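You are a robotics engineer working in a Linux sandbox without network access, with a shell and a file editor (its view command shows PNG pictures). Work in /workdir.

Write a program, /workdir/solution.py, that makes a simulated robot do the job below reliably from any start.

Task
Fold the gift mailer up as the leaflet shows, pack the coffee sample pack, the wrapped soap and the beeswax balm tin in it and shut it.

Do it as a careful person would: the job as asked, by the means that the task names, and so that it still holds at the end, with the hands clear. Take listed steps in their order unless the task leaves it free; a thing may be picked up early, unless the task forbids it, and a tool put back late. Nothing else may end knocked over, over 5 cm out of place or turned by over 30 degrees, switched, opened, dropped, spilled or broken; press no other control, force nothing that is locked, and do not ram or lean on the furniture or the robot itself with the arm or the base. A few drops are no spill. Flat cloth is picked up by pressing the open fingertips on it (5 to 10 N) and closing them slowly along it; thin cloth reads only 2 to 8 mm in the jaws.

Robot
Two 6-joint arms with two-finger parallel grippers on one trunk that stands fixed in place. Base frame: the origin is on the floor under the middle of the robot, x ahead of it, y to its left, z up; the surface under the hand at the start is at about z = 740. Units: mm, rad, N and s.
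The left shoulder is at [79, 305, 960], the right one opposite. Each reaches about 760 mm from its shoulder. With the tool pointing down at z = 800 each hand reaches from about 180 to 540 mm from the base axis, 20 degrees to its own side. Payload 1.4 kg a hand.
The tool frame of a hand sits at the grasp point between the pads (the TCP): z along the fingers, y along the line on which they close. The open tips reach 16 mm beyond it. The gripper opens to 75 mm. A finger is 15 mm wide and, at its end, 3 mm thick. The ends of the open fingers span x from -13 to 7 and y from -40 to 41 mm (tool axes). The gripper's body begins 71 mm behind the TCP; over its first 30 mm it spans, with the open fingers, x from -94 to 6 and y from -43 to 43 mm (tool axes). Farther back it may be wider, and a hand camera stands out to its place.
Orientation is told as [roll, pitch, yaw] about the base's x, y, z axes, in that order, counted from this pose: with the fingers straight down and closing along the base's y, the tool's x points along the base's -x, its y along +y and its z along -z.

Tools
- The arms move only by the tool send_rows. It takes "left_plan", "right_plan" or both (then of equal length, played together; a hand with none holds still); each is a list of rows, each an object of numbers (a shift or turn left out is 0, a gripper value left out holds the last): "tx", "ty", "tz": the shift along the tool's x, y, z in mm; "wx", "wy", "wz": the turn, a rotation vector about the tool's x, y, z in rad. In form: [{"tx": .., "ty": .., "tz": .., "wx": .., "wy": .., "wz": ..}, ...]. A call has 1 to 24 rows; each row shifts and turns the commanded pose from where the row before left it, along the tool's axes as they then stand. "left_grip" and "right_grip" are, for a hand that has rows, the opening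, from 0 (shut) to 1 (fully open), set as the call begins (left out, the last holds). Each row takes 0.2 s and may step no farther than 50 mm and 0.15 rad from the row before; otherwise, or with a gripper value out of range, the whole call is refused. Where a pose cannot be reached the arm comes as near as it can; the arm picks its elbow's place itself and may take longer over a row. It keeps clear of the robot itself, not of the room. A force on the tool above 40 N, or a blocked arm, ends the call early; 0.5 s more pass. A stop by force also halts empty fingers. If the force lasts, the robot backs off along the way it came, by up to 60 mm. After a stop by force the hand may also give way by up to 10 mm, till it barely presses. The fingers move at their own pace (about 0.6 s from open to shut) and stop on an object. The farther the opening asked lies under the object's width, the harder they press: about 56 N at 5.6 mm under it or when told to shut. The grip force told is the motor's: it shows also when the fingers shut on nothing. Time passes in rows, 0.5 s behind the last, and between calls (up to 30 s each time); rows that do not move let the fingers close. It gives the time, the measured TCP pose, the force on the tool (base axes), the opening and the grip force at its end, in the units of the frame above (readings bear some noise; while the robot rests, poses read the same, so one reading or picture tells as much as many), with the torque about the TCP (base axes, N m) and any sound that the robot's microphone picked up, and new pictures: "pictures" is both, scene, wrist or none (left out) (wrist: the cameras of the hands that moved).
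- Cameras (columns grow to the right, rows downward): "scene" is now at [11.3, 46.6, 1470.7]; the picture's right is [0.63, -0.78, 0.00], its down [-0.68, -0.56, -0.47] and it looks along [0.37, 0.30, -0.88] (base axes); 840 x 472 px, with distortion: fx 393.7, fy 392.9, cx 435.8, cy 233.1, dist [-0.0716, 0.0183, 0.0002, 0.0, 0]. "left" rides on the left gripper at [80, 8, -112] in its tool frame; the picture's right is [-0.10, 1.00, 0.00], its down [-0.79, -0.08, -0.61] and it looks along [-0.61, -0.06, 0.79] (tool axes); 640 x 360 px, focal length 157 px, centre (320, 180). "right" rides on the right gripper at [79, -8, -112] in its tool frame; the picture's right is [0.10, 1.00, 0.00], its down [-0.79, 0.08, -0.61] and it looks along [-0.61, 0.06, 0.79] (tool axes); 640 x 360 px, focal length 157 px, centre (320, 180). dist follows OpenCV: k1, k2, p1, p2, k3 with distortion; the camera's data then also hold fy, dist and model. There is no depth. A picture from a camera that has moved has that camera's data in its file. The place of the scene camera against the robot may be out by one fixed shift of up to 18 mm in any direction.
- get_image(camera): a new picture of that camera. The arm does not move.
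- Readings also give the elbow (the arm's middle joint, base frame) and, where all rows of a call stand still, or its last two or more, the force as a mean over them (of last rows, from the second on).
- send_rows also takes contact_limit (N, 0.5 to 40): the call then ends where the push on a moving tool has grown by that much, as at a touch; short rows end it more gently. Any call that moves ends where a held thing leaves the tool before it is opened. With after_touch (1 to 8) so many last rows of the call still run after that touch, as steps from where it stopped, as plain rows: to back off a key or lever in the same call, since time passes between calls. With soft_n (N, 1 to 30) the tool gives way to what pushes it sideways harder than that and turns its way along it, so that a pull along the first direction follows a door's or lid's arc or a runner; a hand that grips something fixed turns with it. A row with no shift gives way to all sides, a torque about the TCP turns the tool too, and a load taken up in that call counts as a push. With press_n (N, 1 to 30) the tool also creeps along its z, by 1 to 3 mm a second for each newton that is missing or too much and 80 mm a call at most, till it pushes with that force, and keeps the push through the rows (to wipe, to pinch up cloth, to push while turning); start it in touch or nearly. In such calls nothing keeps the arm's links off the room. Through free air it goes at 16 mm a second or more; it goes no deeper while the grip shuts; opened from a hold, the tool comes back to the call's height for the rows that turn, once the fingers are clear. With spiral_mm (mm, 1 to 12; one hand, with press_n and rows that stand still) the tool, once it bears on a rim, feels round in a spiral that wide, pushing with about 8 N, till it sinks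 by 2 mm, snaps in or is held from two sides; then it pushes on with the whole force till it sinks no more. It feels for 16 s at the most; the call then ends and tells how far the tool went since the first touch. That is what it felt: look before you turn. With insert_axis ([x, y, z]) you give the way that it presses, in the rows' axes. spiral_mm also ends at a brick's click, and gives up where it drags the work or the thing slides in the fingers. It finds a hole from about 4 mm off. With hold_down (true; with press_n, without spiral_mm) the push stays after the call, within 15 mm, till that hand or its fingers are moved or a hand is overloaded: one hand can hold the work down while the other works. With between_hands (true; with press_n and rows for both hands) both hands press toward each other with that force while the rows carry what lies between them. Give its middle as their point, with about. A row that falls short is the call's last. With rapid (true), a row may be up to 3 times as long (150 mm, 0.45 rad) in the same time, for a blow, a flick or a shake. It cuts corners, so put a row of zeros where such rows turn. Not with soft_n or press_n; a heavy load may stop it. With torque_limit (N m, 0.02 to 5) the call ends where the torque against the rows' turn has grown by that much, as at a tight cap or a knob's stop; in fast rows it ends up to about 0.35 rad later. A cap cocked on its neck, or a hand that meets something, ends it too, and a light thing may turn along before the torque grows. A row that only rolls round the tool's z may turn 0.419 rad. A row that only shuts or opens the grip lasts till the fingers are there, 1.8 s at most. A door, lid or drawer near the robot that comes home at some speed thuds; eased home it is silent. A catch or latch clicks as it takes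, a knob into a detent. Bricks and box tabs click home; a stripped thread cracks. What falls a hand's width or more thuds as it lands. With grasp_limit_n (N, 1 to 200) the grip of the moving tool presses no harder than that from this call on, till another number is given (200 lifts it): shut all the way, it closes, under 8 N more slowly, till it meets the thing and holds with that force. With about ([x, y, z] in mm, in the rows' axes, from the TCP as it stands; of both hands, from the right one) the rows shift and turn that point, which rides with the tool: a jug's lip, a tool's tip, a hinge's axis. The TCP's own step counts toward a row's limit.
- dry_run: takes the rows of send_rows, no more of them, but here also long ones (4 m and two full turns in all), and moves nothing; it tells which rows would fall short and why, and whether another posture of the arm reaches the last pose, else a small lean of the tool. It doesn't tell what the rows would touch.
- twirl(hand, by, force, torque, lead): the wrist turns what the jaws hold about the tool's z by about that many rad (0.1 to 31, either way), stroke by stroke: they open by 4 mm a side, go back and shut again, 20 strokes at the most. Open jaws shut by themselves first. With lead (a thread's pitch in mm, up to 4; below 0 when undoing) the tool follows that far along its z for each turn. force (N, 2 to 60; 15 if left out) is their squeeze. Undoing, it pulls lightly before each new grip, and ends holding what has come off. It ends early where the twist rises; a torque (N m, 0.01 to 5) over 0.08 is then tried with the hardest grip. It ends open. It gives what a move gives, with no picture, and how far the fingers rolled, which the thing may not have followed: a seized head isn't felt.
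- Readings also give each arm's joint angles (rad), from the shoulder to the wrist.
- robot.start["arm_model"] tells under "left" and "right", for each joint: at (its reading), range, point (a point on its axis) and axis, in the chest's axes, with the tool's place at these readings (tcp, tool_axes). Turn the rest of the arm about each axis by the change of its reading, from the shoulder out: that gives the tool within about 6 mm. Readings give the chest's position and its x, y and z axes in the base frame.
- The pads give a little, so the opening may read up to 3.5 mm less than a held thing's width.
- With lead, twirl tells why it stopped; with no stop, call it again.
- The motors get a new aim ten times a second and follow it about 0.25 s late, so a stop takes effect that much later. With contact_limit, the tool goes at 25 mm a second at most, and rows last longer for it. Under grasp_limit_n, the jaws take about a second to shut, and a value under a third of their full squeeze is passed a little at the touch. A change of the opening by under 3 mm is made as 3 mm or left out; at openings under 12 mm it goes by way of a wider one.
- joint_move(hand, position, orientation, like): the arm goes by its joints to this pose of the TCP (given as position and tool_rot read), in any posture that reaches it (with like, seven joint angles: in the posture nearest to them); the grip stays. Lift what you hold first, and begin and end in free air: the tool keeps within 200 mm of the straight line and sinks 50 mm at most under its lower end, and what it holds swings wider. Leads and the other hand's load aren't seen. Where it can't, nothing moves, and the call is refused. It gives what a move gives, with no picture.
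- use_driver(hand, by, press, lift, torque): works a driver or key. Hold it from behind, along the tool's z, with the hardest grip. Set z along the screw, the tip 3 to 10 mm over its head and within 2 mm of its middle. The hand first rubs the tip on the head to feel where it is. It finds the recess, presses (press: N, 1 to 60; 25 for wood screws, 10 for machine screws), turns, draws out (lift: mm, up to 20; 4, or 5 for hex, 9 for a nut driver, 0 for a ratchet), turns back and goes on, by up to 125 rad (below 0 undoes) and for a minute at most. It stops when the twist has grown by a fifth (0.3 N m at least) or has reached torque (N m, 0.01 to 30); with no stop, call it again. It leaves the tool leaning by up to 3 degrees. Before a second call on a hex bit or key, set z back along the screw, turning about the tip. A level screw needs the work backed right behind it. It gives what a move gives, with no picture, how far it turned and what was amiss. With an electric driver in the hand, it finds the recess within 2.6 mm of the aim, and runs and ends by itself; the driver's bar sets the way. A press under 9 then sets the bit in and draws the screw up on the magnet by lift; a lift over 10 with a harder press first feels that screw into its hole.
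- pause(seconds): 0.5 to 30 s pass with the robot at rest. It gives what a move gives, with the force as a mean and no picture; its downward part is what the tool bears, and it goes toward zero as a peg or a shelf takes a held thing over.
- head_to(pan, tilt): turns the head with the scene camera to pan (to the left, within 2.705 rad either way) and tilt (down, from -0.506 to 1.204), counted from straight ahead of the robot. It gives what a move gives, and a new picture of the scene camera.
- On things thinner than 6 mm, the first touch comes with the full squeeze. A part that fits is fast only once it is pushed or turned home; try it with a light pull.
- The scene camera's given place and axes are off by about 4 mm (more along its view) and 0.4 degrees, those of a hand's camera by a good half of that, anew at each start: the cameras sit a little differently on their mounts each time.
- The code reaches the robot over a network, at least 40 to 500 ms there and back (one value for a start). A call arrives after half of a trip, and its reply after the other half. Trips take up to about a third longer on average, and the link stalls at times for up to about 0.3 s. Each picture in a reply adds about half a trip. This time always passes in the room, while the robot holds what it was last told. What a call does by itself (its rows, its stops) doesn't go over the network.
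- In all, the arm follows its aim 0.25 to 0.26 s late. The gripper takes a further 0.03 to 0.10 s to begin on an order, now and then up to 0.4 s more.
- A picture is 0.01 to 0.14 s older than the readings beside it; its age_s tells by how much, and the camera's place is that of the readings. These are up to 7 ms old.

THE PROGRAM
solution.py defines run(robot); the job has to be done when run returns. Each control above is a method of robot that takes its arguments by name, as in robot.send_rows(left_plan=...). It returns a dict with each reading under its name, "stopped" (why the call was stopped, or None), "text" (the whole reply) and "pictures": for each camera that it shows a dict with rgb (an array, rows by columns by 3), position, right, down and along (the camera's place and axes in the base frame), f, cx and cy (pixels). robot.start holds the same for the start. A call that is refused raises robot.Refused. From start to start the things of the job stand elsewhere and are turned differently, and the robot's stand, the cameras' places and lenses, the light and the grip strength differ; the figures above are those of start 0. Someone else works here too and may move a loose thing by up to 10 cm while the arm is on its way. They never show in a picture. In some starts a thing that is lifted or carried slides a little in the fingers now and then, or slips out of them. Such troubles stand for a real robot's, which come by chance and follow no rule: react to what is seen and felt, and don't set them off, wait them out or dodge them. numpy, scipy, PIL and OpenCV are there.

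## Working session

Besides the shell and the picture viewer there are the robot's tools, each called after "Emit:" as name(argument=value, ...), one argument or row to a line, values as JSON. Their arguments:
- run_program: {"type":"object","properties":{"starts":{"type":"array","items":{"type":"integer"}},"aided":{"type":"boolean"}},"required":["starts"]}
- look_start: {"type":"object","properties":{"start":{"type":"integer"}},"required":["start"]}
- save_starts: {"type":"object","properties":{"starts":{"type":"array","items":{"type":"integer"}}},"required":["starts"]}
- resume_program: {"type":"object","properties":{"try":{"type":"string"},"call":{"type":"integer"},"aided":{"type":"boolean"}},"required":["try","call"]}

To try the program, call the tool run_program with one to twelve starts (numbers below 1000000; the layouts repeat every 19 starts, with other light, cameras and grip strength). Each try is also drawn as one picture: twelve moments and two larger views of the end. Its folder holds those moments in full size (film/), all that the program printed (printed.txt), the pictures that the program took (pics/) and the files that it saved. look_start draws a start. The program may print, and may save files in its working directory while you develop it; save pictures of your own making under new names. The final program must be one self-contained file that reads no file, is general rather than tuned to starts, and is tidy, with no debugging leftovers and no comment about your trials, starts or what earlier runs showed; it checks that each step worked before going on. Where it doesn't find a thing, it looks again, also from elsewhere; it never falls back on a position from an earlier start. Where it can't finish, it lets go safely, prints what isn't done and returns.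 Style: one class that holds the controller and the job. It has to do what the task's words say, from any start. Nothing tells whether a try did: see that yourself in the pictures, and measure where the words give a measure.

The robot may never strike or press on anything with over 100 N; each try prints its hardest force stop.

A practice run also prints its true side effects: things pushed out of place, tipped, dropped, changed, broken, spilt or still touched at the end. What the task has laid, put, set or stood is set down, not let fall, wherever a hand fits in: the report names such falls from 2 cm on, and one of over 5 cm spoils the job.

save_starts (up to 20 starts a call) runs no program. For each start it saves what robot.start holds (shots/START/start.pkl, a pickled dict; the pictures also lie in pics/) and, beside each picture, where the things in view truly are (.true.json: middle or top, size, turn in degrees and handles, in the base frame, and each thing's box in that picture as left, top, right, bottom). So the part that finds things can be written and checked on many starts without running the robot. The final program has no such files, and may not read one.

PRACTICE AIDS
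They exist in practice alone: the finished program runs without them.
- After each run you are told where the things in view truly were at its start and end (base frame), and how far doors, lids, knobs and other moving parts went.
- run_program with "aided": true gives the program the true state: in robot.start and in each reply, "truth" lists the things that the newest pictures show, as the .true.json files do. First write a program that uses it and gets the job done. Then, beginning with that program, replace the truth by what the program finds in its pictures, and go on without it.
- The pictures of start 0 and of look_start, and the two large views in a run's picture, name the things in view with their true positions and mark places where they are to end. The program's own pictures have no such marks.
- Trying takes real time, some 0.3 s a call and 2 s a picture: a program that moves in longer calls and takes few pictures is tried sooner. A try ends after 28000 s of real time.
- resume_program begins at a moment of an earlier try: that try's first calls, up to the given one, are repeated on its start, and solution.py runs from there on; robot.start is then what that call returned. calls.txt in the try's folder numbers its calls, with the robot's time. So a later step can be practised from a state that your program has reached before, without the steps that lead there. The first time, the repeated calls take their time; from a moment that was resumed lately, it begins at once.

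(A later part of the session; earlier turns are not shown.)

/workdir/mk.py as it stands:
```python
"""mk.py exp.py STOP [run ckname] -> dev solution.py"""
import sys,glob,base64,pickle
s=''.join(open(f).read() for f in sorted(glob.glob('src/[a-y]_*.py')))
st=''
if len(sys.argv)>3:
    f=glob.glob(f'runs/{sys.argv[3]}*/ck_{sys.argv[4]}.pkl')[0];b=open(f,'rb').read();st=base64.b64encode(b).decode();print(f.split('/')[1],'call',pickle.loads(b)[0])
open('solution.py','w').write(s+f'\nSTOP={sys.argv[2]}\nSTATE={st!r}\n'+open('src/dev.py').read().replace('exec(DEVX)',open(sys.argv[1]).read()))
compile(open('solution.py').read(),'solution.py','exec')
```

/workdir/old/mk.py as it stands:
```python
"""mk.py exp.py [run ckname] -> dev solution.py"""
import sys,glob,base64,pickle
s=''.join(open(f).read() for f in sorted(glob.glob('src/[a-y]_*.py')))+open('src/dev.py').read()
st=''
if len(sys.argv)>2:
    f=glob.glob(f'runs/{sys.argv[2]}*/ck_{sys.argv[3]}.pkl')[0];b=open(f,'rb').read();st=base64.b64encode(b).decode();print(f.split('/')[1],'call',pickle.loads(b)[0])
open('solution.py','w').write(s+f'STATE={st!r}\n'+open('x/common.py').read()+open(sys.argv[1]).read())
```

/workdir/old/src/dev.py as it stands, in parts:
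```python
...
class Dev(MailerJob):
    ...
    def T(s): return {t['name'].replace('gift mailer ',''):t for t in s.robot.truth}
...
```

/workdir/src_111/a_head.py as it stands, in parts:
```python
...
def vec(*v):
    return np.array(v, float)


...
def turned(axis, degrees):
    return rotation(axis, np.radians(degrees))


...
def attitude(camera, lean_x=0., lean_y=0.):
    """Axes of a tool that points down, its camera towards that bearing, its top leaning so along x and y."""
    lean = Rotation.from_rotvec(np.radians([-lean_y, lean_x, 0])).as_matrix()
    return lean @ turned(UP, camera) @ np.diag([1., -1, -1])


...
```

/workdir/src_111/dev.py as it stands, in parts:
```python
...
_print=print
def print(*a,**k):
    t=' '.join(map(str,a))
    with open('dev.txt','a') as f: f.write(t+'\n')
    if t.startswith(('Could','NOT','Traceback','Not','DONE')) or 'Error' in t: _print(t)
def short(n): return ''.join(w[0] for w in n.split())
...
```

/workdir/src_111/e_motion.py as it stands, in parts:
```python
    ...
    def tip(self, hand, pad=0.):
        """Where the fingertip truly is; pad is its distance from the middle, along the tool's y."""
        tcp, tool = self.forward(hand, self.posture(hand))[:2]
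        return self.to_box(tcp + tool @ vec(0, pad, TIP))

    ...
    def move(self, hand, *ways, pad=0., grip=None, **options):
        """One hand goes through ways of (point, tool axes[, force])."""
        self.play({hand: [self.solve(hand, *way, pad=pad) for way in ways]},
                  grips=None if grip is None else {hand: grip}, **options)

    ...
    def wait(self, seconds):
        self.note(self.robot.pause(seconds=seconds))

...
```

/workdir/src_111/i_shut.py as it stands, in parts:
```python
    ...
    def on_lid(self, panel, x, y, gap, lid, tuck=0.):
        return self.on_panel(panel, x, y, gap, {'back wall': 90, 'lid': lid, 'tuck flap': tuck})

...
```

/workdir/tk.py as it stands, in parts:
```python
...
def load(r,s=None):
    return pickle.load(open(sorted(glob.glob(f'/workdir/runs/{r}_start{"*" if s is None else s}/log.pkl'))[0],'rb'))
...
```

View /workdir/v/a.png

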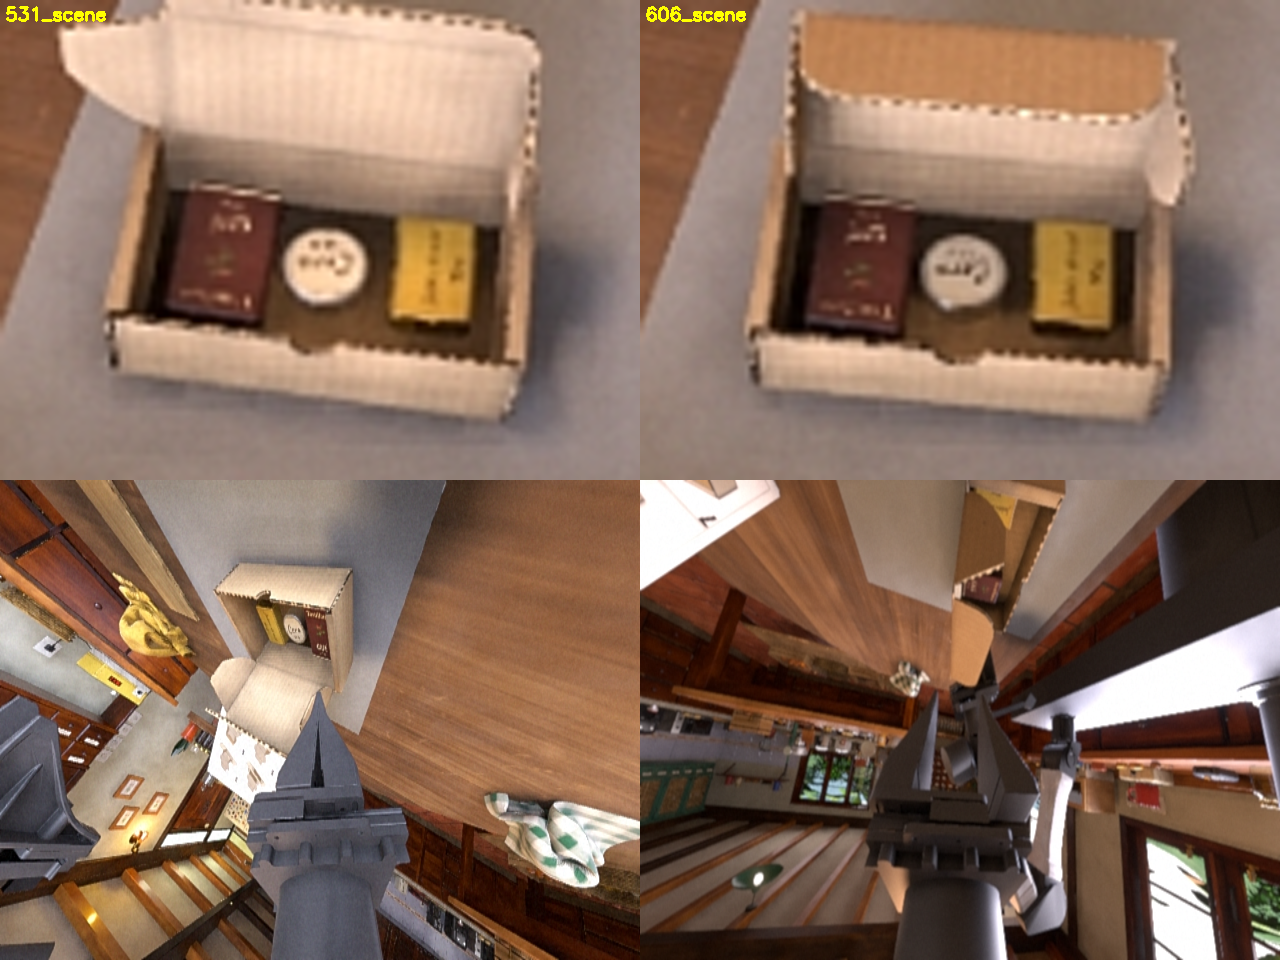

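Emit:
run_program(
  starts=[199,203],
  aided=true,
)

```text
start 199: the program ran to its end; ended at 1012 s after 654 calls; force stops 0; side effects: none; picture: runs/113_start199/film.png
truly, at the start (base frame, mm): gift mailer middle [406.0, 116.0, 741.0], turned -103.0 degrees; coffee sample pack middle [467.0, -207.0, 756.0], turned -117.0 degrees; gift mailer inside top [410.0, 115.0, 743.0], turned -103.0 degrees; wrapped soap middle [390.0, -167.0, 756.0], turned -117.0 degrees; beeswax balm tin middle [325.0, -134.0, 756.0], turned -117.0 degrees; gift mailer front wall middle [332.0, 132.0, 741.0], turned to 0.0 degrees (shut 90.0, open 0.0); goods board middle [400.0, -173.0, 744.0], turned -117.0 degrees; gift mailer right front ear middle [310.0, 29.0, 741.0], turned to -0.0 degrees (shut 90.0, open 0.0); gift mailer right outer wall middle [381.0, 4.0, 741.0], turned to -0.0 degrees (shut 90.0, open 0.0); gift mailer left front ear middle [357.0, 235.0, 741.0], turned to -0.0 degrees (shut 90.0, open 0.0); gift mailer right inner wall middle [368.0, -54.0, 741.0], turned to 0.0 degrees (shut 90.0, open 0.0); gift mailer right wall top middle [374.0, -26.0, 741.0], turned to -0.0 degrees (shut 90.0, open 0.0); gift mailer left outer wall middle [431.0, 228.0, 741.0], turned to -0.0 degrees (shut 90.0, open 0.0); gift mailer back wall middle [480.0, 99.0, 741.0], turned to -0.0 degrees (shut 90.0, open 0.0); gift mailer right back ear middle [455.0, -4.0, 741.0], turned to 0.0 degrees (shut 90.0, open 0.0); gift mailer left wall top middle [437.0, 257.0, 741.0], turned to -0.0 degrees (shut 90.0, open 0.0)
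truly, at the end (base frame, mm): gift mailer right wall top middle [416.0, 8.0, 795.0], turned to 84.0 degrees (shut 90.0, open 0.0); gift mailer right lid wing middle [416.0, 18.0, 773.0], turned to 95.4 degrees (shut 90.0, open 0.0); gift mailer right outer wall middle [416.0, 5.0, 768.0], turned to 89.5 degrees (shut 90.0, open 0.0); gift mailer right inner wall middle [416.0, 12.0, 770.0], turned to 95.1 degrees (shut 90.0, open 0.0); gift mailer lid middle [409.0, 93.0, 792.0], turned to 91.4 degrees (shut 90.0, open 0.0); goods board middle [400.0, -173.0, 744.0], turned -117.0 degrees; gift mailer front wall middle [359.0, 89.0, 768.0], turned to 89.2 degrees (shut 90.0, open 0.0); gift mailer back wall middle [456.0, 97.0, 768.0], turned to 91.2 degrees (shut 90.0, open 0.0); gift mailer left wall top middle [401.0, 178.0, 794.0], turned to 94.3 degrees (shut 90.0, open 0.0); gift mailer left inner wall middle [401.0, 174.0, 768.0], turned to 84.9 degrees (shut 90.0, open 0.0); gift mailer left outer wall middle [400.0, 181.0, 768.0], turned to 89.5 degrees (shut 90.0, open 0.0); checked napkin middle [527.0, 671.0, 765.0], its own corners [[496.0, 674.0, 741.0], [556.0, 598.0, 745.0], [602.0, 674.0, 779.0], [438.0, 703.0, 742.0]], 20% lying open; yellow t-shirt middle [537.0, -385.0, 773.0], its own corners (two of the hem, then the upper outer ends) [[540.0, -451.0, 741.0], [542.0, -395.0, 741.0], [635.0, -357.0, 741.0], [459.0, -443.0, 746.0]], the middle of its top edge [543.0, -303.0, 742.0], 20% lying open; mailer leaflet middle [759.0, 90.0, 873.0], turned -107.0 degrees
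truly, parts that move: gift mailer front wall turns from 90 (shut) to 0 (open) degrees: 0 at the start, 0 to 142.2 on the way, 89.2 at the end; gift mailer right front ear turns from 90 (shut) to 0 (open) degrees: -0 at the start, -12.1 to 149.7 on the way, 89.4 at the end; gift mailer right outer wall turns from 90 (shut) to 0 (open) degrees: -0 at the start, -0 to 90.5 on the way, 89.5 at the end; gift mailer left front ear turns from 90 (shut) to 0 (open) degrees: -0 at the start, -12.1 to 158.9 on the way, 89.4 at the end; gift mailer right inner wall turns from 90 (shut) to 0 (open) degrees: 0 at the start, 0 to 107.8 on the way, 95.1 at the end; gift mailer right wall top turns from 90 (shut) to 0 (open) degrees: -0 at the start, -0 to 99.2 on the way, 84 at the end; gift mailer left outer wall turns from 90 (shut) to 0 (open) degrees: -0 at the start, -0 to 90.5 on the way, 89.5 at the end; gift mailer back wall turns from 90 (shut) to 0 (open) degrees: -0 at the start, -0 to 138.2 on the way, 91.2 at the end
DONE 654 1011.4 {'prise up the front wall': 2}

start 203: the program ran to its end; ended at 1020 s after 625 calls; force stops 0; side effects: none; picture: runs/113_start203/film.png
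truly, at the start (base frame, mm): gift mailer middle [391.0, 23.0, 741.0], turned -49.0 degrees; coffee sample pack middle [307.0, -287.0, 756.0], turned 91.0 degrees; gift mailer inside top [394.0, 25.0, 743.0], turned -49.0 degrees; wrapped soap middle [394.0, -285.0, 756.0], turned 91.0 degrees; beeswax balm tin middle [467.0, -283.0, 756.0], turned 91.0 degrees; gift mailer left front ear middle [266.0, 54.0, 741.0], turned to -0.0 degrees (shut 90.0, open 0.0); gift mailer left outer wall middle [316.0, 109.0, 741.0], turned to -0.0 degrees (shut 90.0, open 0.0); goods board middle [382.0, -285.0, 744.0], turned 91.0 degrees; gift mailer left wall top middle [296.0, 132.0, 741.0], turned to -0.0 degrees (shut 90.0, open 0.0); gift mailer front wall middle [335.0, -27.0, 741.0], turned to 0.0 degrees (shut 90.0, open 0.0); gift mailer left inner wall middle [277.0, 154.0, 741.0], turned to -0.0 degrees (shut 90.0, open 0.0); gift mailer left back ear middle [378.0, 151.0, 741.0], turned to 0.0 degrees (shut 90.0, open 0.0); gift mailer back wall middle [449.0, 72.0, 741.0], turned to -0.0 degrees (shut 90.0, open 0.0); gift mailer right front ear middle [405.0, -106.0, 741.0], turned to -0.0 degrees (shut 90.0, open 0.0); gift mailer right outer wall middle [467.0, -64.0, 741.0], turned to -0.0 degrees (shut 90.0, open 0.0); gift mailer left lid wing middle [441.0, 194.0, 741.0], turned to 0.0 degrees (shut 90.0, open 0.0)
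truly, at the end (base frame, mm): gift mailer middle [408.0, 95.0, 742.0], turned -84.0 degrees; gift mailer right wall top middle [416.0, 11.0, 795.0], turned to 83.9 degrees (shut 90.0, open 0.0); gift mailer right lid wing middle [413.0, 19.0, 783.0], turned to 92.5 degrees (shut 90.0, open 0.0); gift mailer right outer wall middle [416.0, 7.0, 768.0], turned to 89.5 degrees (shut 90.0, open 0.0); gift mailer right inner wall middle [416.0, 14.0, 770.0], turned to 95.3 degrees (shut 90.0, open 0.0); gift mailer lid middle [409.0, 96.0, 802.0], turned to 79.7 degrees (shut 90.0, open 0.0); gift mailer tuck flap middle [362.0, 91.0, 787.0], turned to 98.1 degrees (shut 90.0, open 0.0); gift mailer front wall middle [359.0, 91.0, 768.0], turned to 89.2 degrees (shut 90.0, open 0.0); gift mailer back wall middle [456.0, 100.0, 768.0], turned to 91.1 degrees (shut 90.0, open 0.0); gift mailer left lid wing middle [398.0, 171.0, 783.0], turned to 92.2 degrees (shut 90.0, open 0.0); gift mailer left wall top middle [400.0, 180.0, 794.0], turned to 94.9 degrees (shut 90.0, open 0.0); goods board middle [382.0, -285.0, 744.0], turned 91.0 degrees; gift mailer left inner wall middle [400.0, 177.0, 768.0], turned to 84.3 degrees (shut 90.0, open 0.0); checked napkin middle [577.0, 571.0, 765.0], its own corners [[546.0, 574.0, 741.0], [606.0, 498.0, 745.0], [652.0, 574.0, 779.0], [488.0, 603.0, 742.0]], 20% lying open; gift mailer left outer wall middle [399.0, 184.0, 768.0], turned to 89.5 degrees (shut 90.0, open 0.0)
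truly, parts that move: gift mailer left front ear turns from 90 (shut) to 0 (open) degrees: -0 at the start, -11.2 to 153.5 on the way, 89.4 at the end; gift mailer left outer wall turns from 90 (shut) to 0 (open) degrees: -0 at the start, -0 to 90.5 on the way, 89.5 at the end; gift mailer left wall top turns from 90 (shut) to 0 (open) degrees: -0 at the start, -0 to 98.1 on the way, 94.9 at the end; gift mailer front wall turns from 90 (shut) to 0 (open) degrees: 0 at the start, 0 to 141.8 on the way, 89.2 at the end; gift mailer left inner wall turns from 90 (shut) to 0 (open) degrees: -0 at the start, -0 to 108.9 on the way, 84.3 at the end; gift mailer left back ear turns from 90 (shut) to 0 (open) degrees: 0 at the start, -3.9 to 143.6 on the way, 89.4 at the end; gift mailer back wall turns from 90 (shut) to 0 (open) degrees: -0 at the start, -0.1 to 137.3 on the way, 91.1 at the end; gift mailer right front ear turns from 90 (shut) to 0 (open) degrees: -0 at the start, -11.2 to 152.1 on the way, 89.4 at the end
DONE 625 1019.5 {'prise up the tuck flap': 2}
```

```bash
cd /workdir; cat lg.sh tr.sh; ./lg.sh 113 203 "fold in the left wing" 230; tail -32 runs/113_start203/trace.txt
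```

```text
#!/bin/bash
# lg.sh RUN START [from-pattern]: condensed log
awk -v p="${3:-.}" '$0~p{f=1} f' runs/$1_start$2/dev.txt | grep -v "^== check\|^locate\|^tips\|held thing" | awk '!/^ look/ || /\(/ || /tilt/ || / 0\.[0-7]/' | sed 's/box \[ */[/; s/err \[[^]]*\]//; s/\.\( \|\]\)/\1/g' | tr -s ' ' | cut -c1-${4:-150}
#!/bin/bash
# tr.sh RUN START a b: compact trace
awk -v a=$3 -v b=$4 '$1>=a&&$1<=b' runs/$1_start$2/trace.txt | tr -s ' ' | sed 's/\. / /g; s/\.\]/]/g; s/\[ /[/g; s/ 0.0 0.0 / /; s/,//g' | cut -c1-${5:-100}
-- fold in the left wing
 look 547 r 0.98 [409 92 -83] lwt=83(92) rlw=92(88)
 look 556 l 0.88 [409 92 -84] lwt=83(92) rlw=92(88)
 survey 582 0.97 [407 93 -84] fw=90 bw=91 tf=78 llw=92 lwt=83(92) rlw=93(88) row=90 rwt=84 riw=95 
-- shut the lid
 look 584 l 0.94 [407 93 -84] lwt=83(91) rlw=93(88)
 look 590 r 0.96 [407 93 -84] lwt=83(91) rlw=93(89)
 survey 625 0.96 [408 95 -85] fw=89 bw=91 l=80(95) tf=98(81) llw=92 low=90 lwt=95(91) liw=84(96) rlw=92(89) row=90 rwt=84 riw=95 
DONE 625 1019.5 {'prise up the tuck flap': 2}
591 l [-87. -12.  53.] r [ -0.  34. 174.] 0.0 40.1 [0.0, 1.6, 13.1] [-4.5, -3.1, -1.0]
592 l [-87. -12.  53.] r [ -1.  38. 173.] 0.0 40.1 [-0.2, 2.7, 14.0] [-6.1, -5.0, -2.0]
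593 l [-88. -11.  53.] r [  0.  34. 157.] 0.0 40.1 [-0.1, 0.7, 13.2] [2.6, 2.4, 1.4]
594 l [-87. -12.  53.] r [  2.  35. 147.] 0.0 40.1 [0.6, 1.2, 13.7] [-0.3, 0.3, 2.2]
595 l [-87. -13.  52.] r [  4.  38. 136.] 0.0 40.1 [0.7, 1.2, 13.1] [-1.0, -0.6, 2.2]
596 l [-87. -13.  52.] r [  4.  37. 134.] 0.0 31.5 [0.6, 0.4, 11.9] [-2.6, -2.2, 2.1]
597 l [-87. -12.  53.] r [  3.  27. 129.] 0.0 31.4 [1.2, 2.1, 14.0] [6.7, 6.2, 2.2]
598 l [-87. -12.  52.] r [  3.  23. 128.] 0.0 31.4 [1.3, 1.9, 14.6] [3.0, 3.6, 2.1]
599 l [-87. -12.  53.] r [  2.  20. 128.] 0.0 30.8 [0.1, 1.7, 12.0] [2.6, 1.7, 1.4]
600 l [-87. -12.  53.] r [  2.  17. 127.] 0.0 31.0 [0.6, 1.9, 13.3] [5.3, 4.5, 1.8]
601 l [-87. -12.  53.] r [  2.  14. 125.] 0.0 31.1 [1.2, 1.2, 12.2] [-1.1, -2.9, 1.7]
602 l [-87. -12.  53.] r [  2.  11. 125.] 0.0 31.1 [-1.6, 2.3, 11.4] [6.1, 3.0, 1.6]
603 l [-87. -12.  53.] r [  2.   8. 123.] 0.0 31.2 [-0.8, 1.1, 12.1] [2.9, 2.9, 5.4]
604 l [-87. -11.  53.] r [  2.   3. 121.] 0.0 31.1 [1.1, 0.1, 12.5] [0.6, -1.9, 3.1]
605 l [-83.  -7.  59.] r [ -0.   6. 125.] 0.0 30.8 [0.8, 0.9, 0.3] [1.1, 0.2, -0.1]
606 l [-87.  -9.  53.] r [  0.  -9. 117.] 0.0 31.1 [0.7, 0.7, 15.2] [0.8, 0.4, 2.7]
607 l [-86. -10.  53.] r [  1. -14. 109.] 0.0 31.0 [0.7, 1.3, 13.8] [2.5, 1.9, 3.7]
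608 l [-86. -11.  53.] r [  1. -18. 102.] 0.0 31.1 [-1.3, 1.4, 14.4] [2.4, 3.5, 3.5]
609 l [-86. -11.  53.] r [  1. -22.  95.] 0.0 31.1 [1.1, 0.7, 13.3] [-1.1, 1.2, 6.6]
610 l [-86. -11.  52.] r [  1. -24.  91.] 0.0 31.0 [1.6, 0.5, 14.1] [1.5, 1.6, 1.6]
611 l [-86. -11.  52.] r [  1. -26.  87.] 0.0 31.1 [0.7, 0.1, 12.8] [0.9, 1.2, 4.6]
612 l [-86. -11.  52.] r [  0. -29.  83.] 0.0 31.1 [0.3, -0.3, 13.6] [0.7, 0.2, 5.6]
613 l [-81.  -3.  59.] r [ -3. -28.  83.] 0.0 30.8 [0.3, 0.8, -1.0] [-0.5, -0.3, 0.8]
614 l [-85. -10.  52.] r [  0. -31.  72.] 0.0 31.0 [2.8, -0.4, 10.8] [-2.6, 0.8, 3.6]
615 l [-85. -10.  52.] r [  4. -37.  70.] 0.0 30.7 [3.6, 0.3, 11.7] [-2.0, -2.4, 2.0]
616 l [-86.  -9.  52.] r [  4. -39.  66.] 0.0 30.7 [-0.5, -0.8, 11.9] [-1.4, -0.9, 2.7]
617 l [-85.  -9.  52.] r [  5. -38.  58.] 0.0 30.4 [-0.4, -0.6, 11.7] [-3.0, -3.0, 8.8]
618 l [-86.  -9.  52.] r [  5. -40.  57.] 0.0 30.4 [1.5, -0.1, 11.6] [-0.1, 0.8, 14.7]
619 l [-86.  -9.  52.] r [  5. -40.  57.] 0.0 30.2 [1.2, 0.9, 12.2] [0.5, 0.6, 13.6]
620 l [-85.  -9.  52.] r [ 62. -38. 157.] 0.0 30.6 [-0.3, -0.6, 12.5] [4.6, 3.5, 0.8]
621 l [-136.  -41.  169.] r [ 62. -38. 157.] 0.0 30.6 [1.0, 0.1, -1.2] [0.9, 1.2, -0.4]
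622 l [-349.    5.  236.] r [167. -56. 235.] 0.0 30.6 [1.5, -0.9, 1.0] [1.7, 0.8, 1.2]
```

```bash
cd /workdir && for r in 113_start199 113_start203 111_start30 111_start20 111_start22; do echo $r; awk '/^-- shut/{f=1} f' runs/$r/dev.txt | grep -v "^== ch" | cut -c1-200 | head -12; done; ./tr.sh 113 199 640 652
```

```text
113_start199
-- shut the lid
 look 598 l 0.94 box [396.  95. -88.] err [-0.2  0.9  0.5] lwt=82(91) rlw=95(91) rwt=84(90) riw=95(99)
 survey 609 0.97 box [407.  91. -84.] err [-0.8  1.9  0.2] fw=90 bw=90 tf=71 llw=92 lwt=82(91) rlw=95(91) row=90 rwt=84(90) riw=95(99) 
 look 611 l 0.96 box [407.  91. -84.] err [-0.9  1.5  0.3] lwt=82(90) rlw=95(91) rwt=84(89) riw=95(100)
 look 616 r 0.98 box [407.  91. -84.] err [-0.5  3.3  0.2] lwt=82(90) rlw=95(91) rwt=84(89) riw=95(100)
!! 639 ['stopped in row 1 (right hand): the held thing left the tool; the commanded pose is now the measured one']
 survey 654 0.98  fw=89 bw=91 l=91 low=90 lwt=94(90) liw=85(99) rlw=95(91) row=90 rwt=84(89) riw=95(100) 
DONE 654 1011.4 {'prise up the front wall': 2}
113_start203
-- shut the lid
 look 584 l 0.94 box [407.  93. -84.] err [-8.6  0.2  0.1] lwt=83(91) rlw=93(88)
 look 590 r 0.96 box [407.  93. -84.] err [-8.3  2.8  0.2] lwt=83(91) rlw=93(89)
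!! 605 ['stopped in row 1 (right hand): the held thing left the tool; the commanded pose is now the measured one']
!! 613 ['stopped in row 1 (right hand): the held thing left the tool; the commanded pose is now the measured one']
 survey 625 0.96 box [408.  95. -85.] err [-7.8  0.8  0.2] fw=89 bw=91 l=80(95) tf=98(81) llw=92 low=90 lwt=95(91) liw=84(96) rlw=92(89) row=90 rwt=84 riw=95 
DONE 625 1019.5 {'prise up the tuck flap': 2}
111_start30
-- shut the lid
 look 658 l 0.96 box [411.  97. -85.] err [-7.5 -1.4 -0.7] liw=98(84)
 look 664 r 1.00 box [411.  97. -85.] err [-7.9  0.3 -0.2] liw=98(84)
!! 680 ['stopped in row 1 (right hand): the held thing left the tool; the commanded pose is now the measured one']
 survey 699 0.98  fw=89 bw=91 l=91 low=90 lwt=88(79) liw=91(84) rlw=90 row=90 rwt=84 riw=95 
DONE 699 1078.4 {'prise up the front wall': 2}
111_start20
-- shut the lid
 look 607 l 0.96 box [408.  96. -86.] err [-8.3  0.2 -0.3] lwt=83(86) liw=97(102) rlw=92(89)
 look 612 r 0.98 box [408.  96. -86.] err [-7.7  2.1  0.1] lwt=83(86) liw=97(102) rlw=92(89)
!! 637 ['stopped in row 4 (right hand): the held thing left the tool; the commanded pose is now the measured one']
 survey 648 0.97  fw=89 bw=91 l=91 low=90 lwt=83(86) liw=96(102) rlw=92(89) row=90 rwt=82 riw=97 
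DONE 648 1090.0 {'prise up the tuck flap': 2}
111_start22
-- shut the lid
 look 644 l 0.95 box [396.  89. -83.] err [1.3 3.4 0. ] liw=97(104)
 look 650 r 0.98 box [396.  89. -83.] err [1.8 5.2 0.5] liw=97(104)
!! 666 ['stopped in row 1 (right hand): the held thing left the tool; the commanded pose is now the measured one']
!! 671 ['stopped in row 1 (right hand): the held thing left the tool; the commanded pose is now the measured one']
!! 676 ['stopped in row 1 (right hand): the held thing left the tool; the commanded pose is now the measured one']
 survey 697 0.97  fw=89 bw=91 l=91 tf=88(83) llw=96 low=90 lwt=95(84) liw=84(104) rlw=90 row=90 rwt=80 riw=100 
DONE 697 1129.8 {'fold in the right ears': 2}
640 l [-85 -11 53] r [-0 -22 90] 0.0 31.0 [1.9 1.1 12.6] [1.0 2.3 2.6]
641 l [-85 -11 53] r [1 -26 85] 0.0 31.0 [0.3 0.1 13.3] [0.9 3.6 3.7]
642 l [-85 -11 53] r [1 -29 78] 0.0 31.0 [0.3 -0.5 14.7] [0.9 3.0 3.9]
643 l [-85 -11 53] r [1 -30 75] 0.0 31.0 [2.9 0.5 14.2] [0.3 2.2 2.2]
644 l [-85 -11 53] r [7 -37 70] 0.0 30.7 [1.0 1.3 13.6] [-2.8 -2.1 1.6]
645 l [-85 -10 53] r [7 -38 66] 0.0 30.7 [-1.4 1.0 13.4] [-3.9 -2.2 3.6]
646 l [-85 -10 53] r [6 -38 59] 0.0 30.2 [1.0 -1.1 14.1] [-5.6 -5.5 7.9]
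647 l [-84 -10 53] r [8 -38 58] 0.0 30.2 [1.6 1.2 13.4] [0.7 -0.9 14.5]
648 l [-84 -10 53] r [8 -38 58] 0.0 30.2 [1.2 1.6 13.5] [0.1 -0.1 13.8]
649 l [-84 -11 53] r [60 -37 159] 0.0 30.4 [-0.1 1.2 13.7] [0.8 0.9 0.0]
650 l [-134 -40 168] r [60 -38 159] 0.0 30.4 [1.0 -1.8 -2.4] [-0.2 0.1 -0.4]
651 l [-347 -6 241] r [160 -54 237] 0.0 30.4 [-1.7 -0.8 -1.9] [0.7 0.8 0.1]
```

```bash
cd /workdir && grep "^== check" runs/113_start203/dev.txt | tail -4 | cut -c1-200; python - <<'E'
import pickle
for r in ('113_start203','113_start199'):
    L=pickle.load(open(f'runs/{r}/log.pkl','rb'))
    for e in L[-3:]:
        print(r,e['n'],e['name'],{k:(v.get('now'),v.get('tilt'),v['centre']) for k,v in e['truth'].items() if k in('lid','tuck flap','gift mailer')})
print(L[-1]['truth'].get('lid'))
E
```

```text
== checkpoint 510 510 box [413.  91. -83.] err [-8.1  1.2  0.1] fw=90 bw=91 tf=27 lwt=83(92) rlw=92(88) row=90 rwt=84 riw=95
== checkpoint 545 545 box [409.  92. -83.] err [-7.8  0.5  0.1] fw=90 bw=91 tf=82 lwt=83(92) rlw=92(88) row=90 rwt=84 riw=95
== checkpoint 582 582 box [407.  93. -84.] err [-8.   0.7 -0.1] fw=90 bw=91 tf=78 llw=92 lwt=83(92) rlw=93(88) row=90 rwt=84 riw=95
== checkpoint 625 625 box [408.  95. -85.] err [-7.8  0.8  0.2] fw=89 bw=91 l=80(95) tf=98(81) llw=92 low=90 lwt=95(91) liw=84(96) rlw=92(89) row=90 rwt=84 riw=95
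113_start203 623 scene {'gift mailer': (None, 0, [408.0, 95.0, 742.0]), 'lid': (79.7, None, [409.0, 96.0, 802.0]), 'tuck flap': (98.1, None, [362.0, 91.0, 787.0])}
113_start203 624 left {'gift mailer': (None, 0, [408.0, 95.0, 742.0]), 'lid': (79.7, None, [409.0, 96.0, 802.0]), 'tuck flap': (98.1, None, [362.0, 91.0, 787.0])}
113_start203 625 right {'gift mailer': (None, 0, [408.0, 95.0, 742.0]), 'lid': (79.7, None, [409.0, 96.0, 802.0]), 'tuck flap': (98.1, None, [362.0, 91.0, 787.0])}
113_start199 652 scene {'gift mailer': (None, 0, [408.0, 93.0, 741.0]), 'lid': (91.4, None, [409.0, 93.0, 792.0]), 'tuck flap': (88.1, None, [362.0, 89.0, 767.0])}
113_start199 653 left {'gift mailer': (None, 0, [408.0, 93.0, 741.0]), 'lid': (91.4, None, [409.0, 93.0, 792.0]), 'tuck flap': (88.1, None, [362.0, 89.0, 767.0])}
113_start199 654 right {'lid': (91.4, None, [409.0, 93.0, 792.0])}
{'name': 'gift mailer lid', 'centre': [409.0, 93.0, 792.0], 'moves': 'turns', 'axis': [0.09, -1.0, 0.0], 'pivot': [456.0, 97.0, 794.0], 'now': 91.4, 'shut_open': [90.0, 0.0]}
```

```bash
cd /workdir && for d in runs/10[1-9]_* runs/11[0-3]_*; do [ -f $d/dev.txt ] || continue; grep -q "^-- shut" $d/dev.txt || continue; b=$(awk '/^-- shut/{exit} /^== check/{l=$0} END{print l}' $d/dev.txt | grep -o " \(tf\|llw\|rlw\|l\|lwt\)=[0-9]*" | tr -d '\n'); a=$(awk '/^-- shut/{f=1} f&&/^ survey/' $d/dev.txt | grep -o " l=[0-9]*\(([0-9]*)\)\?" | tr -d '\n'); echo "${d#runs/} before:$b after:$a"; done
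```

```text
102_start10 before: tf=64 llw=91 lwt=82 rlw=88 after: l=91
102_start12 before: tf=72 llw=91 lwt=80 rlw=87 after: l=91
102_start13 before: tf=63 llw=91 lwt=82 rlw=88 after: l=91
102_start14 before: tf=74 llw=92 lwt=83 rlw=86 after: l=91
102_start7 before: tf=78 llw=91 lwt=81 rlw=91 after: l=91
102_start9 before: tf=64 llw=91 lwt=81 rlw=85 after: l=91
104_start0 before: tf=72 llw=89 lwt=82 rlw=83 after: l=91(95) l=89(94) l=89(93) l=89(93)
104_start17 before: tf=70 llw=88 lwt=81 rlw=86 after: l=91
104_start18 before: tf=69 llw=92 lwt=82 rlw=89 after: l=91 l=91 l=91 l=91 l=91 l=91 l=91
104_start3 before: tf=64 llw=84 lwt=85 rlw=88 after: l=92
106_start15 before: tf=70 llw=90 lwt=83 rlw=89 after: l=91
108_start18 before: tf=68 llw=93 lwt=81 rlw=85 after: l=91 l=91 l=91 l=91 l=91
108_start2 before: tf=74 llw=90 lwt=82 rlw=87 after: l=91
108_start4 before: tf=68 llw=91 lwt=82 rlw=88 after: l=78(94)
108_start8 before: tf=75 llw=90 lwt=84 rlw=89 after: l=91
109_start19 before: tf=73 llw=98 lwt=83 rlw=92 after: l=91 l=90 l=90 l=90 l=90 l=90 l=90
109_start4 before: tf=66 llw=92 lwt=82 rlw=96 after: l=91
109_start6 before: tf=67 llw=93 lwt=82 rlw=88 after: l=91
110_start19 before: tf=64 llw=94 lwt=83 rlw=93 after: l=91 l=91 l=91(94) l=91(94) l=91(94) l=91(94) l=91(94)
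110_start37 before: tf=75 llw=92 lwt=83 rlw=87 after: l=91 l=91 l=91 l=91(94)
111_start20 before: tf=65 llw=96 lwt=83 rlw=92 after: l=91
111_start21 before: l=6 tf=60 llw=98 lwt=80 rlw=86 after: l=91
111_start22 before: tf=70 llw=97 lwt=82 rlw=90 after: l=91
111_start24 before: tf=71 llw=95 lwt=84 rlw=93 after: l=91
111_start30 before: tf=68 llw=93 lwt=81 rlw=90 after: l=91
111_start38 before: tf=72 llw=88 lwt=82 rlw=96 after: l=91 l=91 l=91 l=91 l=91
113_start199 before: tf=71 llw=92 lwt=82 rlw=95 after: l=91
113_start203 before: tf=78 llw=92 lwt=83 rlw=93 after: l=80(95)
```

```bash
cd /workdir && cat > y/e1.py <<'E'
def peek(j,tag):
    j.robot.get_image(camera='scene');T=j.robot.fresh
    _print(tag,j.robot.n,j.tip('right',-15.5).round(),j.reading['right_force'],*[f"{short(n)}={T[n]['now']:.1f}" for n in ('lid','tuck flap','front wall','back wall','left lid wing','right lid wing') if n in T])
def main(j):
    def way(lid, tilt, press, gap=3.,r=70):
        point, into_lid = j.on_lid('lid', 0, 101.9 + r, gap, lid)
        return point, turned(X, tilt) @ attitude(0, 42), press * into_lid
    peek(j,'start')
    for hold,force,r in (2,12,70),(30,12,70),(4,22,78),(90,12,70):
        j.move('right', way(80,0,0,110),way(80, 0, 0, 20), pad=-15.5, grip=31, step=30)
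        j.move('right', way(85,-4,4,r=r),way(91, -8, 7,r=r),way(91, -8, force,r=r), pad=-15.5, step=8)
        peek(j,f'down {hold} {force}')
        for k in range(max(hold//30,1)): j.wait(min(hold,30))
        peek(j,' held')
        j.move('right', way(90, -8, 0), way(90, -8, 0, 25), (vec(60, -20, 165), attitude(0, 42)), pad=-15.5, step=15)
        peek(j,' up');j.wait(20);peek(j,' later')
PEEK=()
E
cat y/base.py y/e1.py > y/run.py; python mk.py y/run.py 99 113_start203 625
```

```text
113_start203 call 625
```

Emit:
resume_program(
  try="113_start203",
  call=625,
  aided=true,
)

```text
start 203: the program ran to its end; ended at 1277 s after 39 calls; force stops 0; side effects: none; picture: runs/114_start203/film.png
truly, at the start (base frame, mm): gift mailer middle [391.0, 23.0, 741.0], turned -49.0 degrees; coffee sample pack middle [307.0, -287.0, 756.0], turned 91.0 degrees; gift mailer inside top [394.0, 25.0, 743.0], turned -49.0 degrees; wrapped soap middle [394.0, -285.0, 756.0], turned 91.0 degrees; beeswax balm tin middle [467.0, -283.0, 756.0], turned 91.0 degrees; gift mailer left front ear middle [266.0, 54.0, 741.0], turned to -0.0 degrees (shut 90.0, open 0.0); gift mailer left outer wall middle [316.0, 109.0, 741.0], turned to -0.0 degrees (shut 90.0, open 0.0); goods board middle [382.0, -285.0, 744.0], turned 91.0 degrees; gift mailer left wall top middle [296.0, 132.0, 741.0], turned to -0.0 degrees (shut 90.0, open 0.0); gift mailer front wall middle [335.0, -27.0, 741.0], turned to 0.0 degrees (shut 90.0, open 0.0); gift mailer left inner wall middle [277.0, 154.0, 741.0], turned to -0.0 degrees (shut 90.0, open 0.0); gift mailer left back ear middle [378.0, 151.0, 741.0], turned to 0.0 degrees (shut 90.0, open 0.0); gift mailer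 back wall middle [449.0, 72.0, 741.0], turned to -0.0 degrees (shut 90.0, open 0.0); gift mailer right front ear middle [405.0, -106.0, 741.0], turned to -0.0 degrees (shut 90.0, open 0.0); gift mailer right outer wall middle [467.0, -64.0, 741.0], turned to -0.0 degrees (shut 90.0, open 0.0); gift mailer left lid wing middle [441.0, 194.0, 741.0], turned to 0.0 degrees (shut 90.0, open 0.0)
truly, at the end (base frame, mm): gift mailer middle [411.0, 99.0, 741.0], turned -85.0 degrees; coffee sample pack middle [418.0, 148.0, 751.0], turned 93.0 degrees; gift mailer inside top [415.0, 100.0, 743.0], turned -85.0 degrees; wrapped soap middle [428.0, 52.0, 751.0], turned 5.0 degrees; beeswax balm tin middle [416.0, 103.0, 751.0], turned 107.0 degrees; gift mailer right wall top middle [418.0, 14.0, 795.0], turned to 83.9 degrees (shut 90.0, open 0.0); gift mailer right lid wing middle [418.0, 24.0, 773.0], turned to 92.5 degrees (shut 90.0, open 0.0); gift mailer right front ear middle [390.0, 12.0, 767.0], turned to 89.4 degrees (shut 90.0, open 0.0); gift mailer right inner wall middle [418.0, 18.0, 770.0], turned to 95.2 degrees (shut 90.0, open 0.0); gift mailer lid middle [411.0, 99.0, 792.0], turned to 91.4 degrees (shut 90.0, open 0.0); gift mailer right outer wall middle [418.0, 11.0, 768.0], turned to 89.5 degrees (shut 90.0, open 0.0); gift mailer right back ear middle [445.0, 17.0, 766.0], turned to 89.4 degrees (shut 90.0, open 0.0); gift mailer front wall middle [362.0, 95.0, 768.0], turned to 89.2 degrees (shut 90.0, open 0.0); gift mailer tuck flap middle [365.0, 96.0, 767.0], turned to 88.1 degrees (shut 90.0, open 0.0); gift mailer back wall middle [459.0, 103.0, 768.0], turned to 91.3 degrees (shut 90.0, open 0.0); gift mailer left wall top middle [404.0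, 184.0, 794.0], turned to 94.8 degrees (shut 90.0, open 0.0)
truly, parts that move: gift mailer left front ear turns from 90 (shut) to 0 (open) degrees: -0 at the start, -11.2 to 153.5 on the way, 89.4 at the end; gift mailer left outer wall turns from 90 (shut) to 0 (open) degrees: -0 at the start, -0 to 90.5 on the way, 89.7 at the end; gift mailer left wall top turns from 90 (shut) to 0 (open) degrees: -0 at the start, -0 to 98.1 on the way, 94.8 at the end; gift mailer front wall turns from 90 (shut) to 0 (open) degrees: 0 at the start, 0 to 141.8 on the way, 89.2 at the end; gift mailer left inner wall turns from 90 (shut) to 0 (open) degrees: -0 at the start, -0 to 108.9 on the way, 84.3 at the end; gift mailer left back ear turns from 90 (shut) to 0 (open) degrees: 0 at the start, -3.9 to 143.6 on the way, 89.4 at the end; gift mailer back wall turns from 90 (shut) to 0 (open) degrees: -0 at the start, -0.1 to 137.3 on the way, 91.3 at the end; gift mailer right front ear turns from 90 (shut) to 0 (open) degrees: -0 at the start, -11.2 to 152.1 on the way, 89.4 at the end
start 626 [184. -55. 235.] [-1.0, 0.1, 0.0] l=79.7 tf=98.1 fw=89.2 bw=91.1 llw=92.2 rlw=92.5
down 2 12 629 [ 11. -23.  54.] [0.4, -1.0, 14.9] l=91.5 tf=88.0 fw=89.2 bw=91.3 llw=92.2 rlw=92.5
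 held 631 [ 11. -23.  55.] [1.0, -0.9, 15.4] l=91.5 tf=88.0 fw=89.2 bw=91.3 llw=92.2 rlw=92.5
 up 633 [ 61. -21. 158.] [1.6, 1.3, -0.2] l=91.4 tf=88.1 fw=89.2 bw=91.3 rlw=92.5
 later 635 [ 62. -22. 157.] [0.6, 1.0, -0.3] l=91.4 tf=88.1 fw=89.2 bw=91.3 rlw=92.5
down 30 12 638 [ 12. -30.  54.] [-5.0, -3.5, 15.0] l=91.5 tf=88.0 fw=89.2 bw=91.3 llw=92.2 rlw=92.5
 held 640 [ 13. -29.  54.] [-1.6, -2.0, 14.1] l=91.5 tf=88.0 fw=89.2 bw=91.3 llw=92.2 rlw=92.5
 up 642 [ 61. -22. 157.] [6.0, 3.4, -0.6] l=91.2 tf=88.3 fw=89.2 bw=91.3 rlw=92.5
 later 644 [ 62. -22. 156.] [1.1, 1.1, 0.2] l=91.2 tf=88.3 fw=89.2 bw=91.3 rlw=92.5
down 4 22 647 [ 15. -35.  52.] [-1.8, -2.7, 20.1] l=91.5 tf=88.0 fw=89.1 bw=91.3 llw=92.2 rlw=92.5
 held 649 [ 15. -35.  52.] [-1.5, -2.0, 20.3] l=91.5 tf=88.0 fw=89.1 bw=91.3 llw=92.2 rlw=92.5
 up 651 [ 62. -21. 158.] [2.4, 1.8, 0.0] l=91.3 tf=88.2 fw=89.2 bw=91.3 rlw=92.5
 later 653 [ 62. -21. 158.] [1.5, 1.7, 0.2] l=91.3 tf=88.2 fw=89.2 bw=91.3 rlw=92.5
down 90 12 656 [ 13. -30.  54.] [1.2, -1.2, 15.0] l=91.5 tf=88.0 fw=89.2 bw=91.3 llw=92.2 rlw=92.5
 held 660 [ 12. -30.  54.] [-0.8, -0.9, 14.4] l=91.5 tf=88.0 fw=89.2 bw=91.3 llw=92.2 rlw=92.5
 up 662 [ 63. -22. 157.] [0.6, 1.4, -0.3] l=91.4 tf=88.1 fw=89.2 bw=91.3 rlw=92.5
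 later 664 [ 63. -22. 157.] [0.3, 1.1, 0.1] l=91.4 tf=88.1 fw=89.2 bw=91.3 rlw=92.5
```

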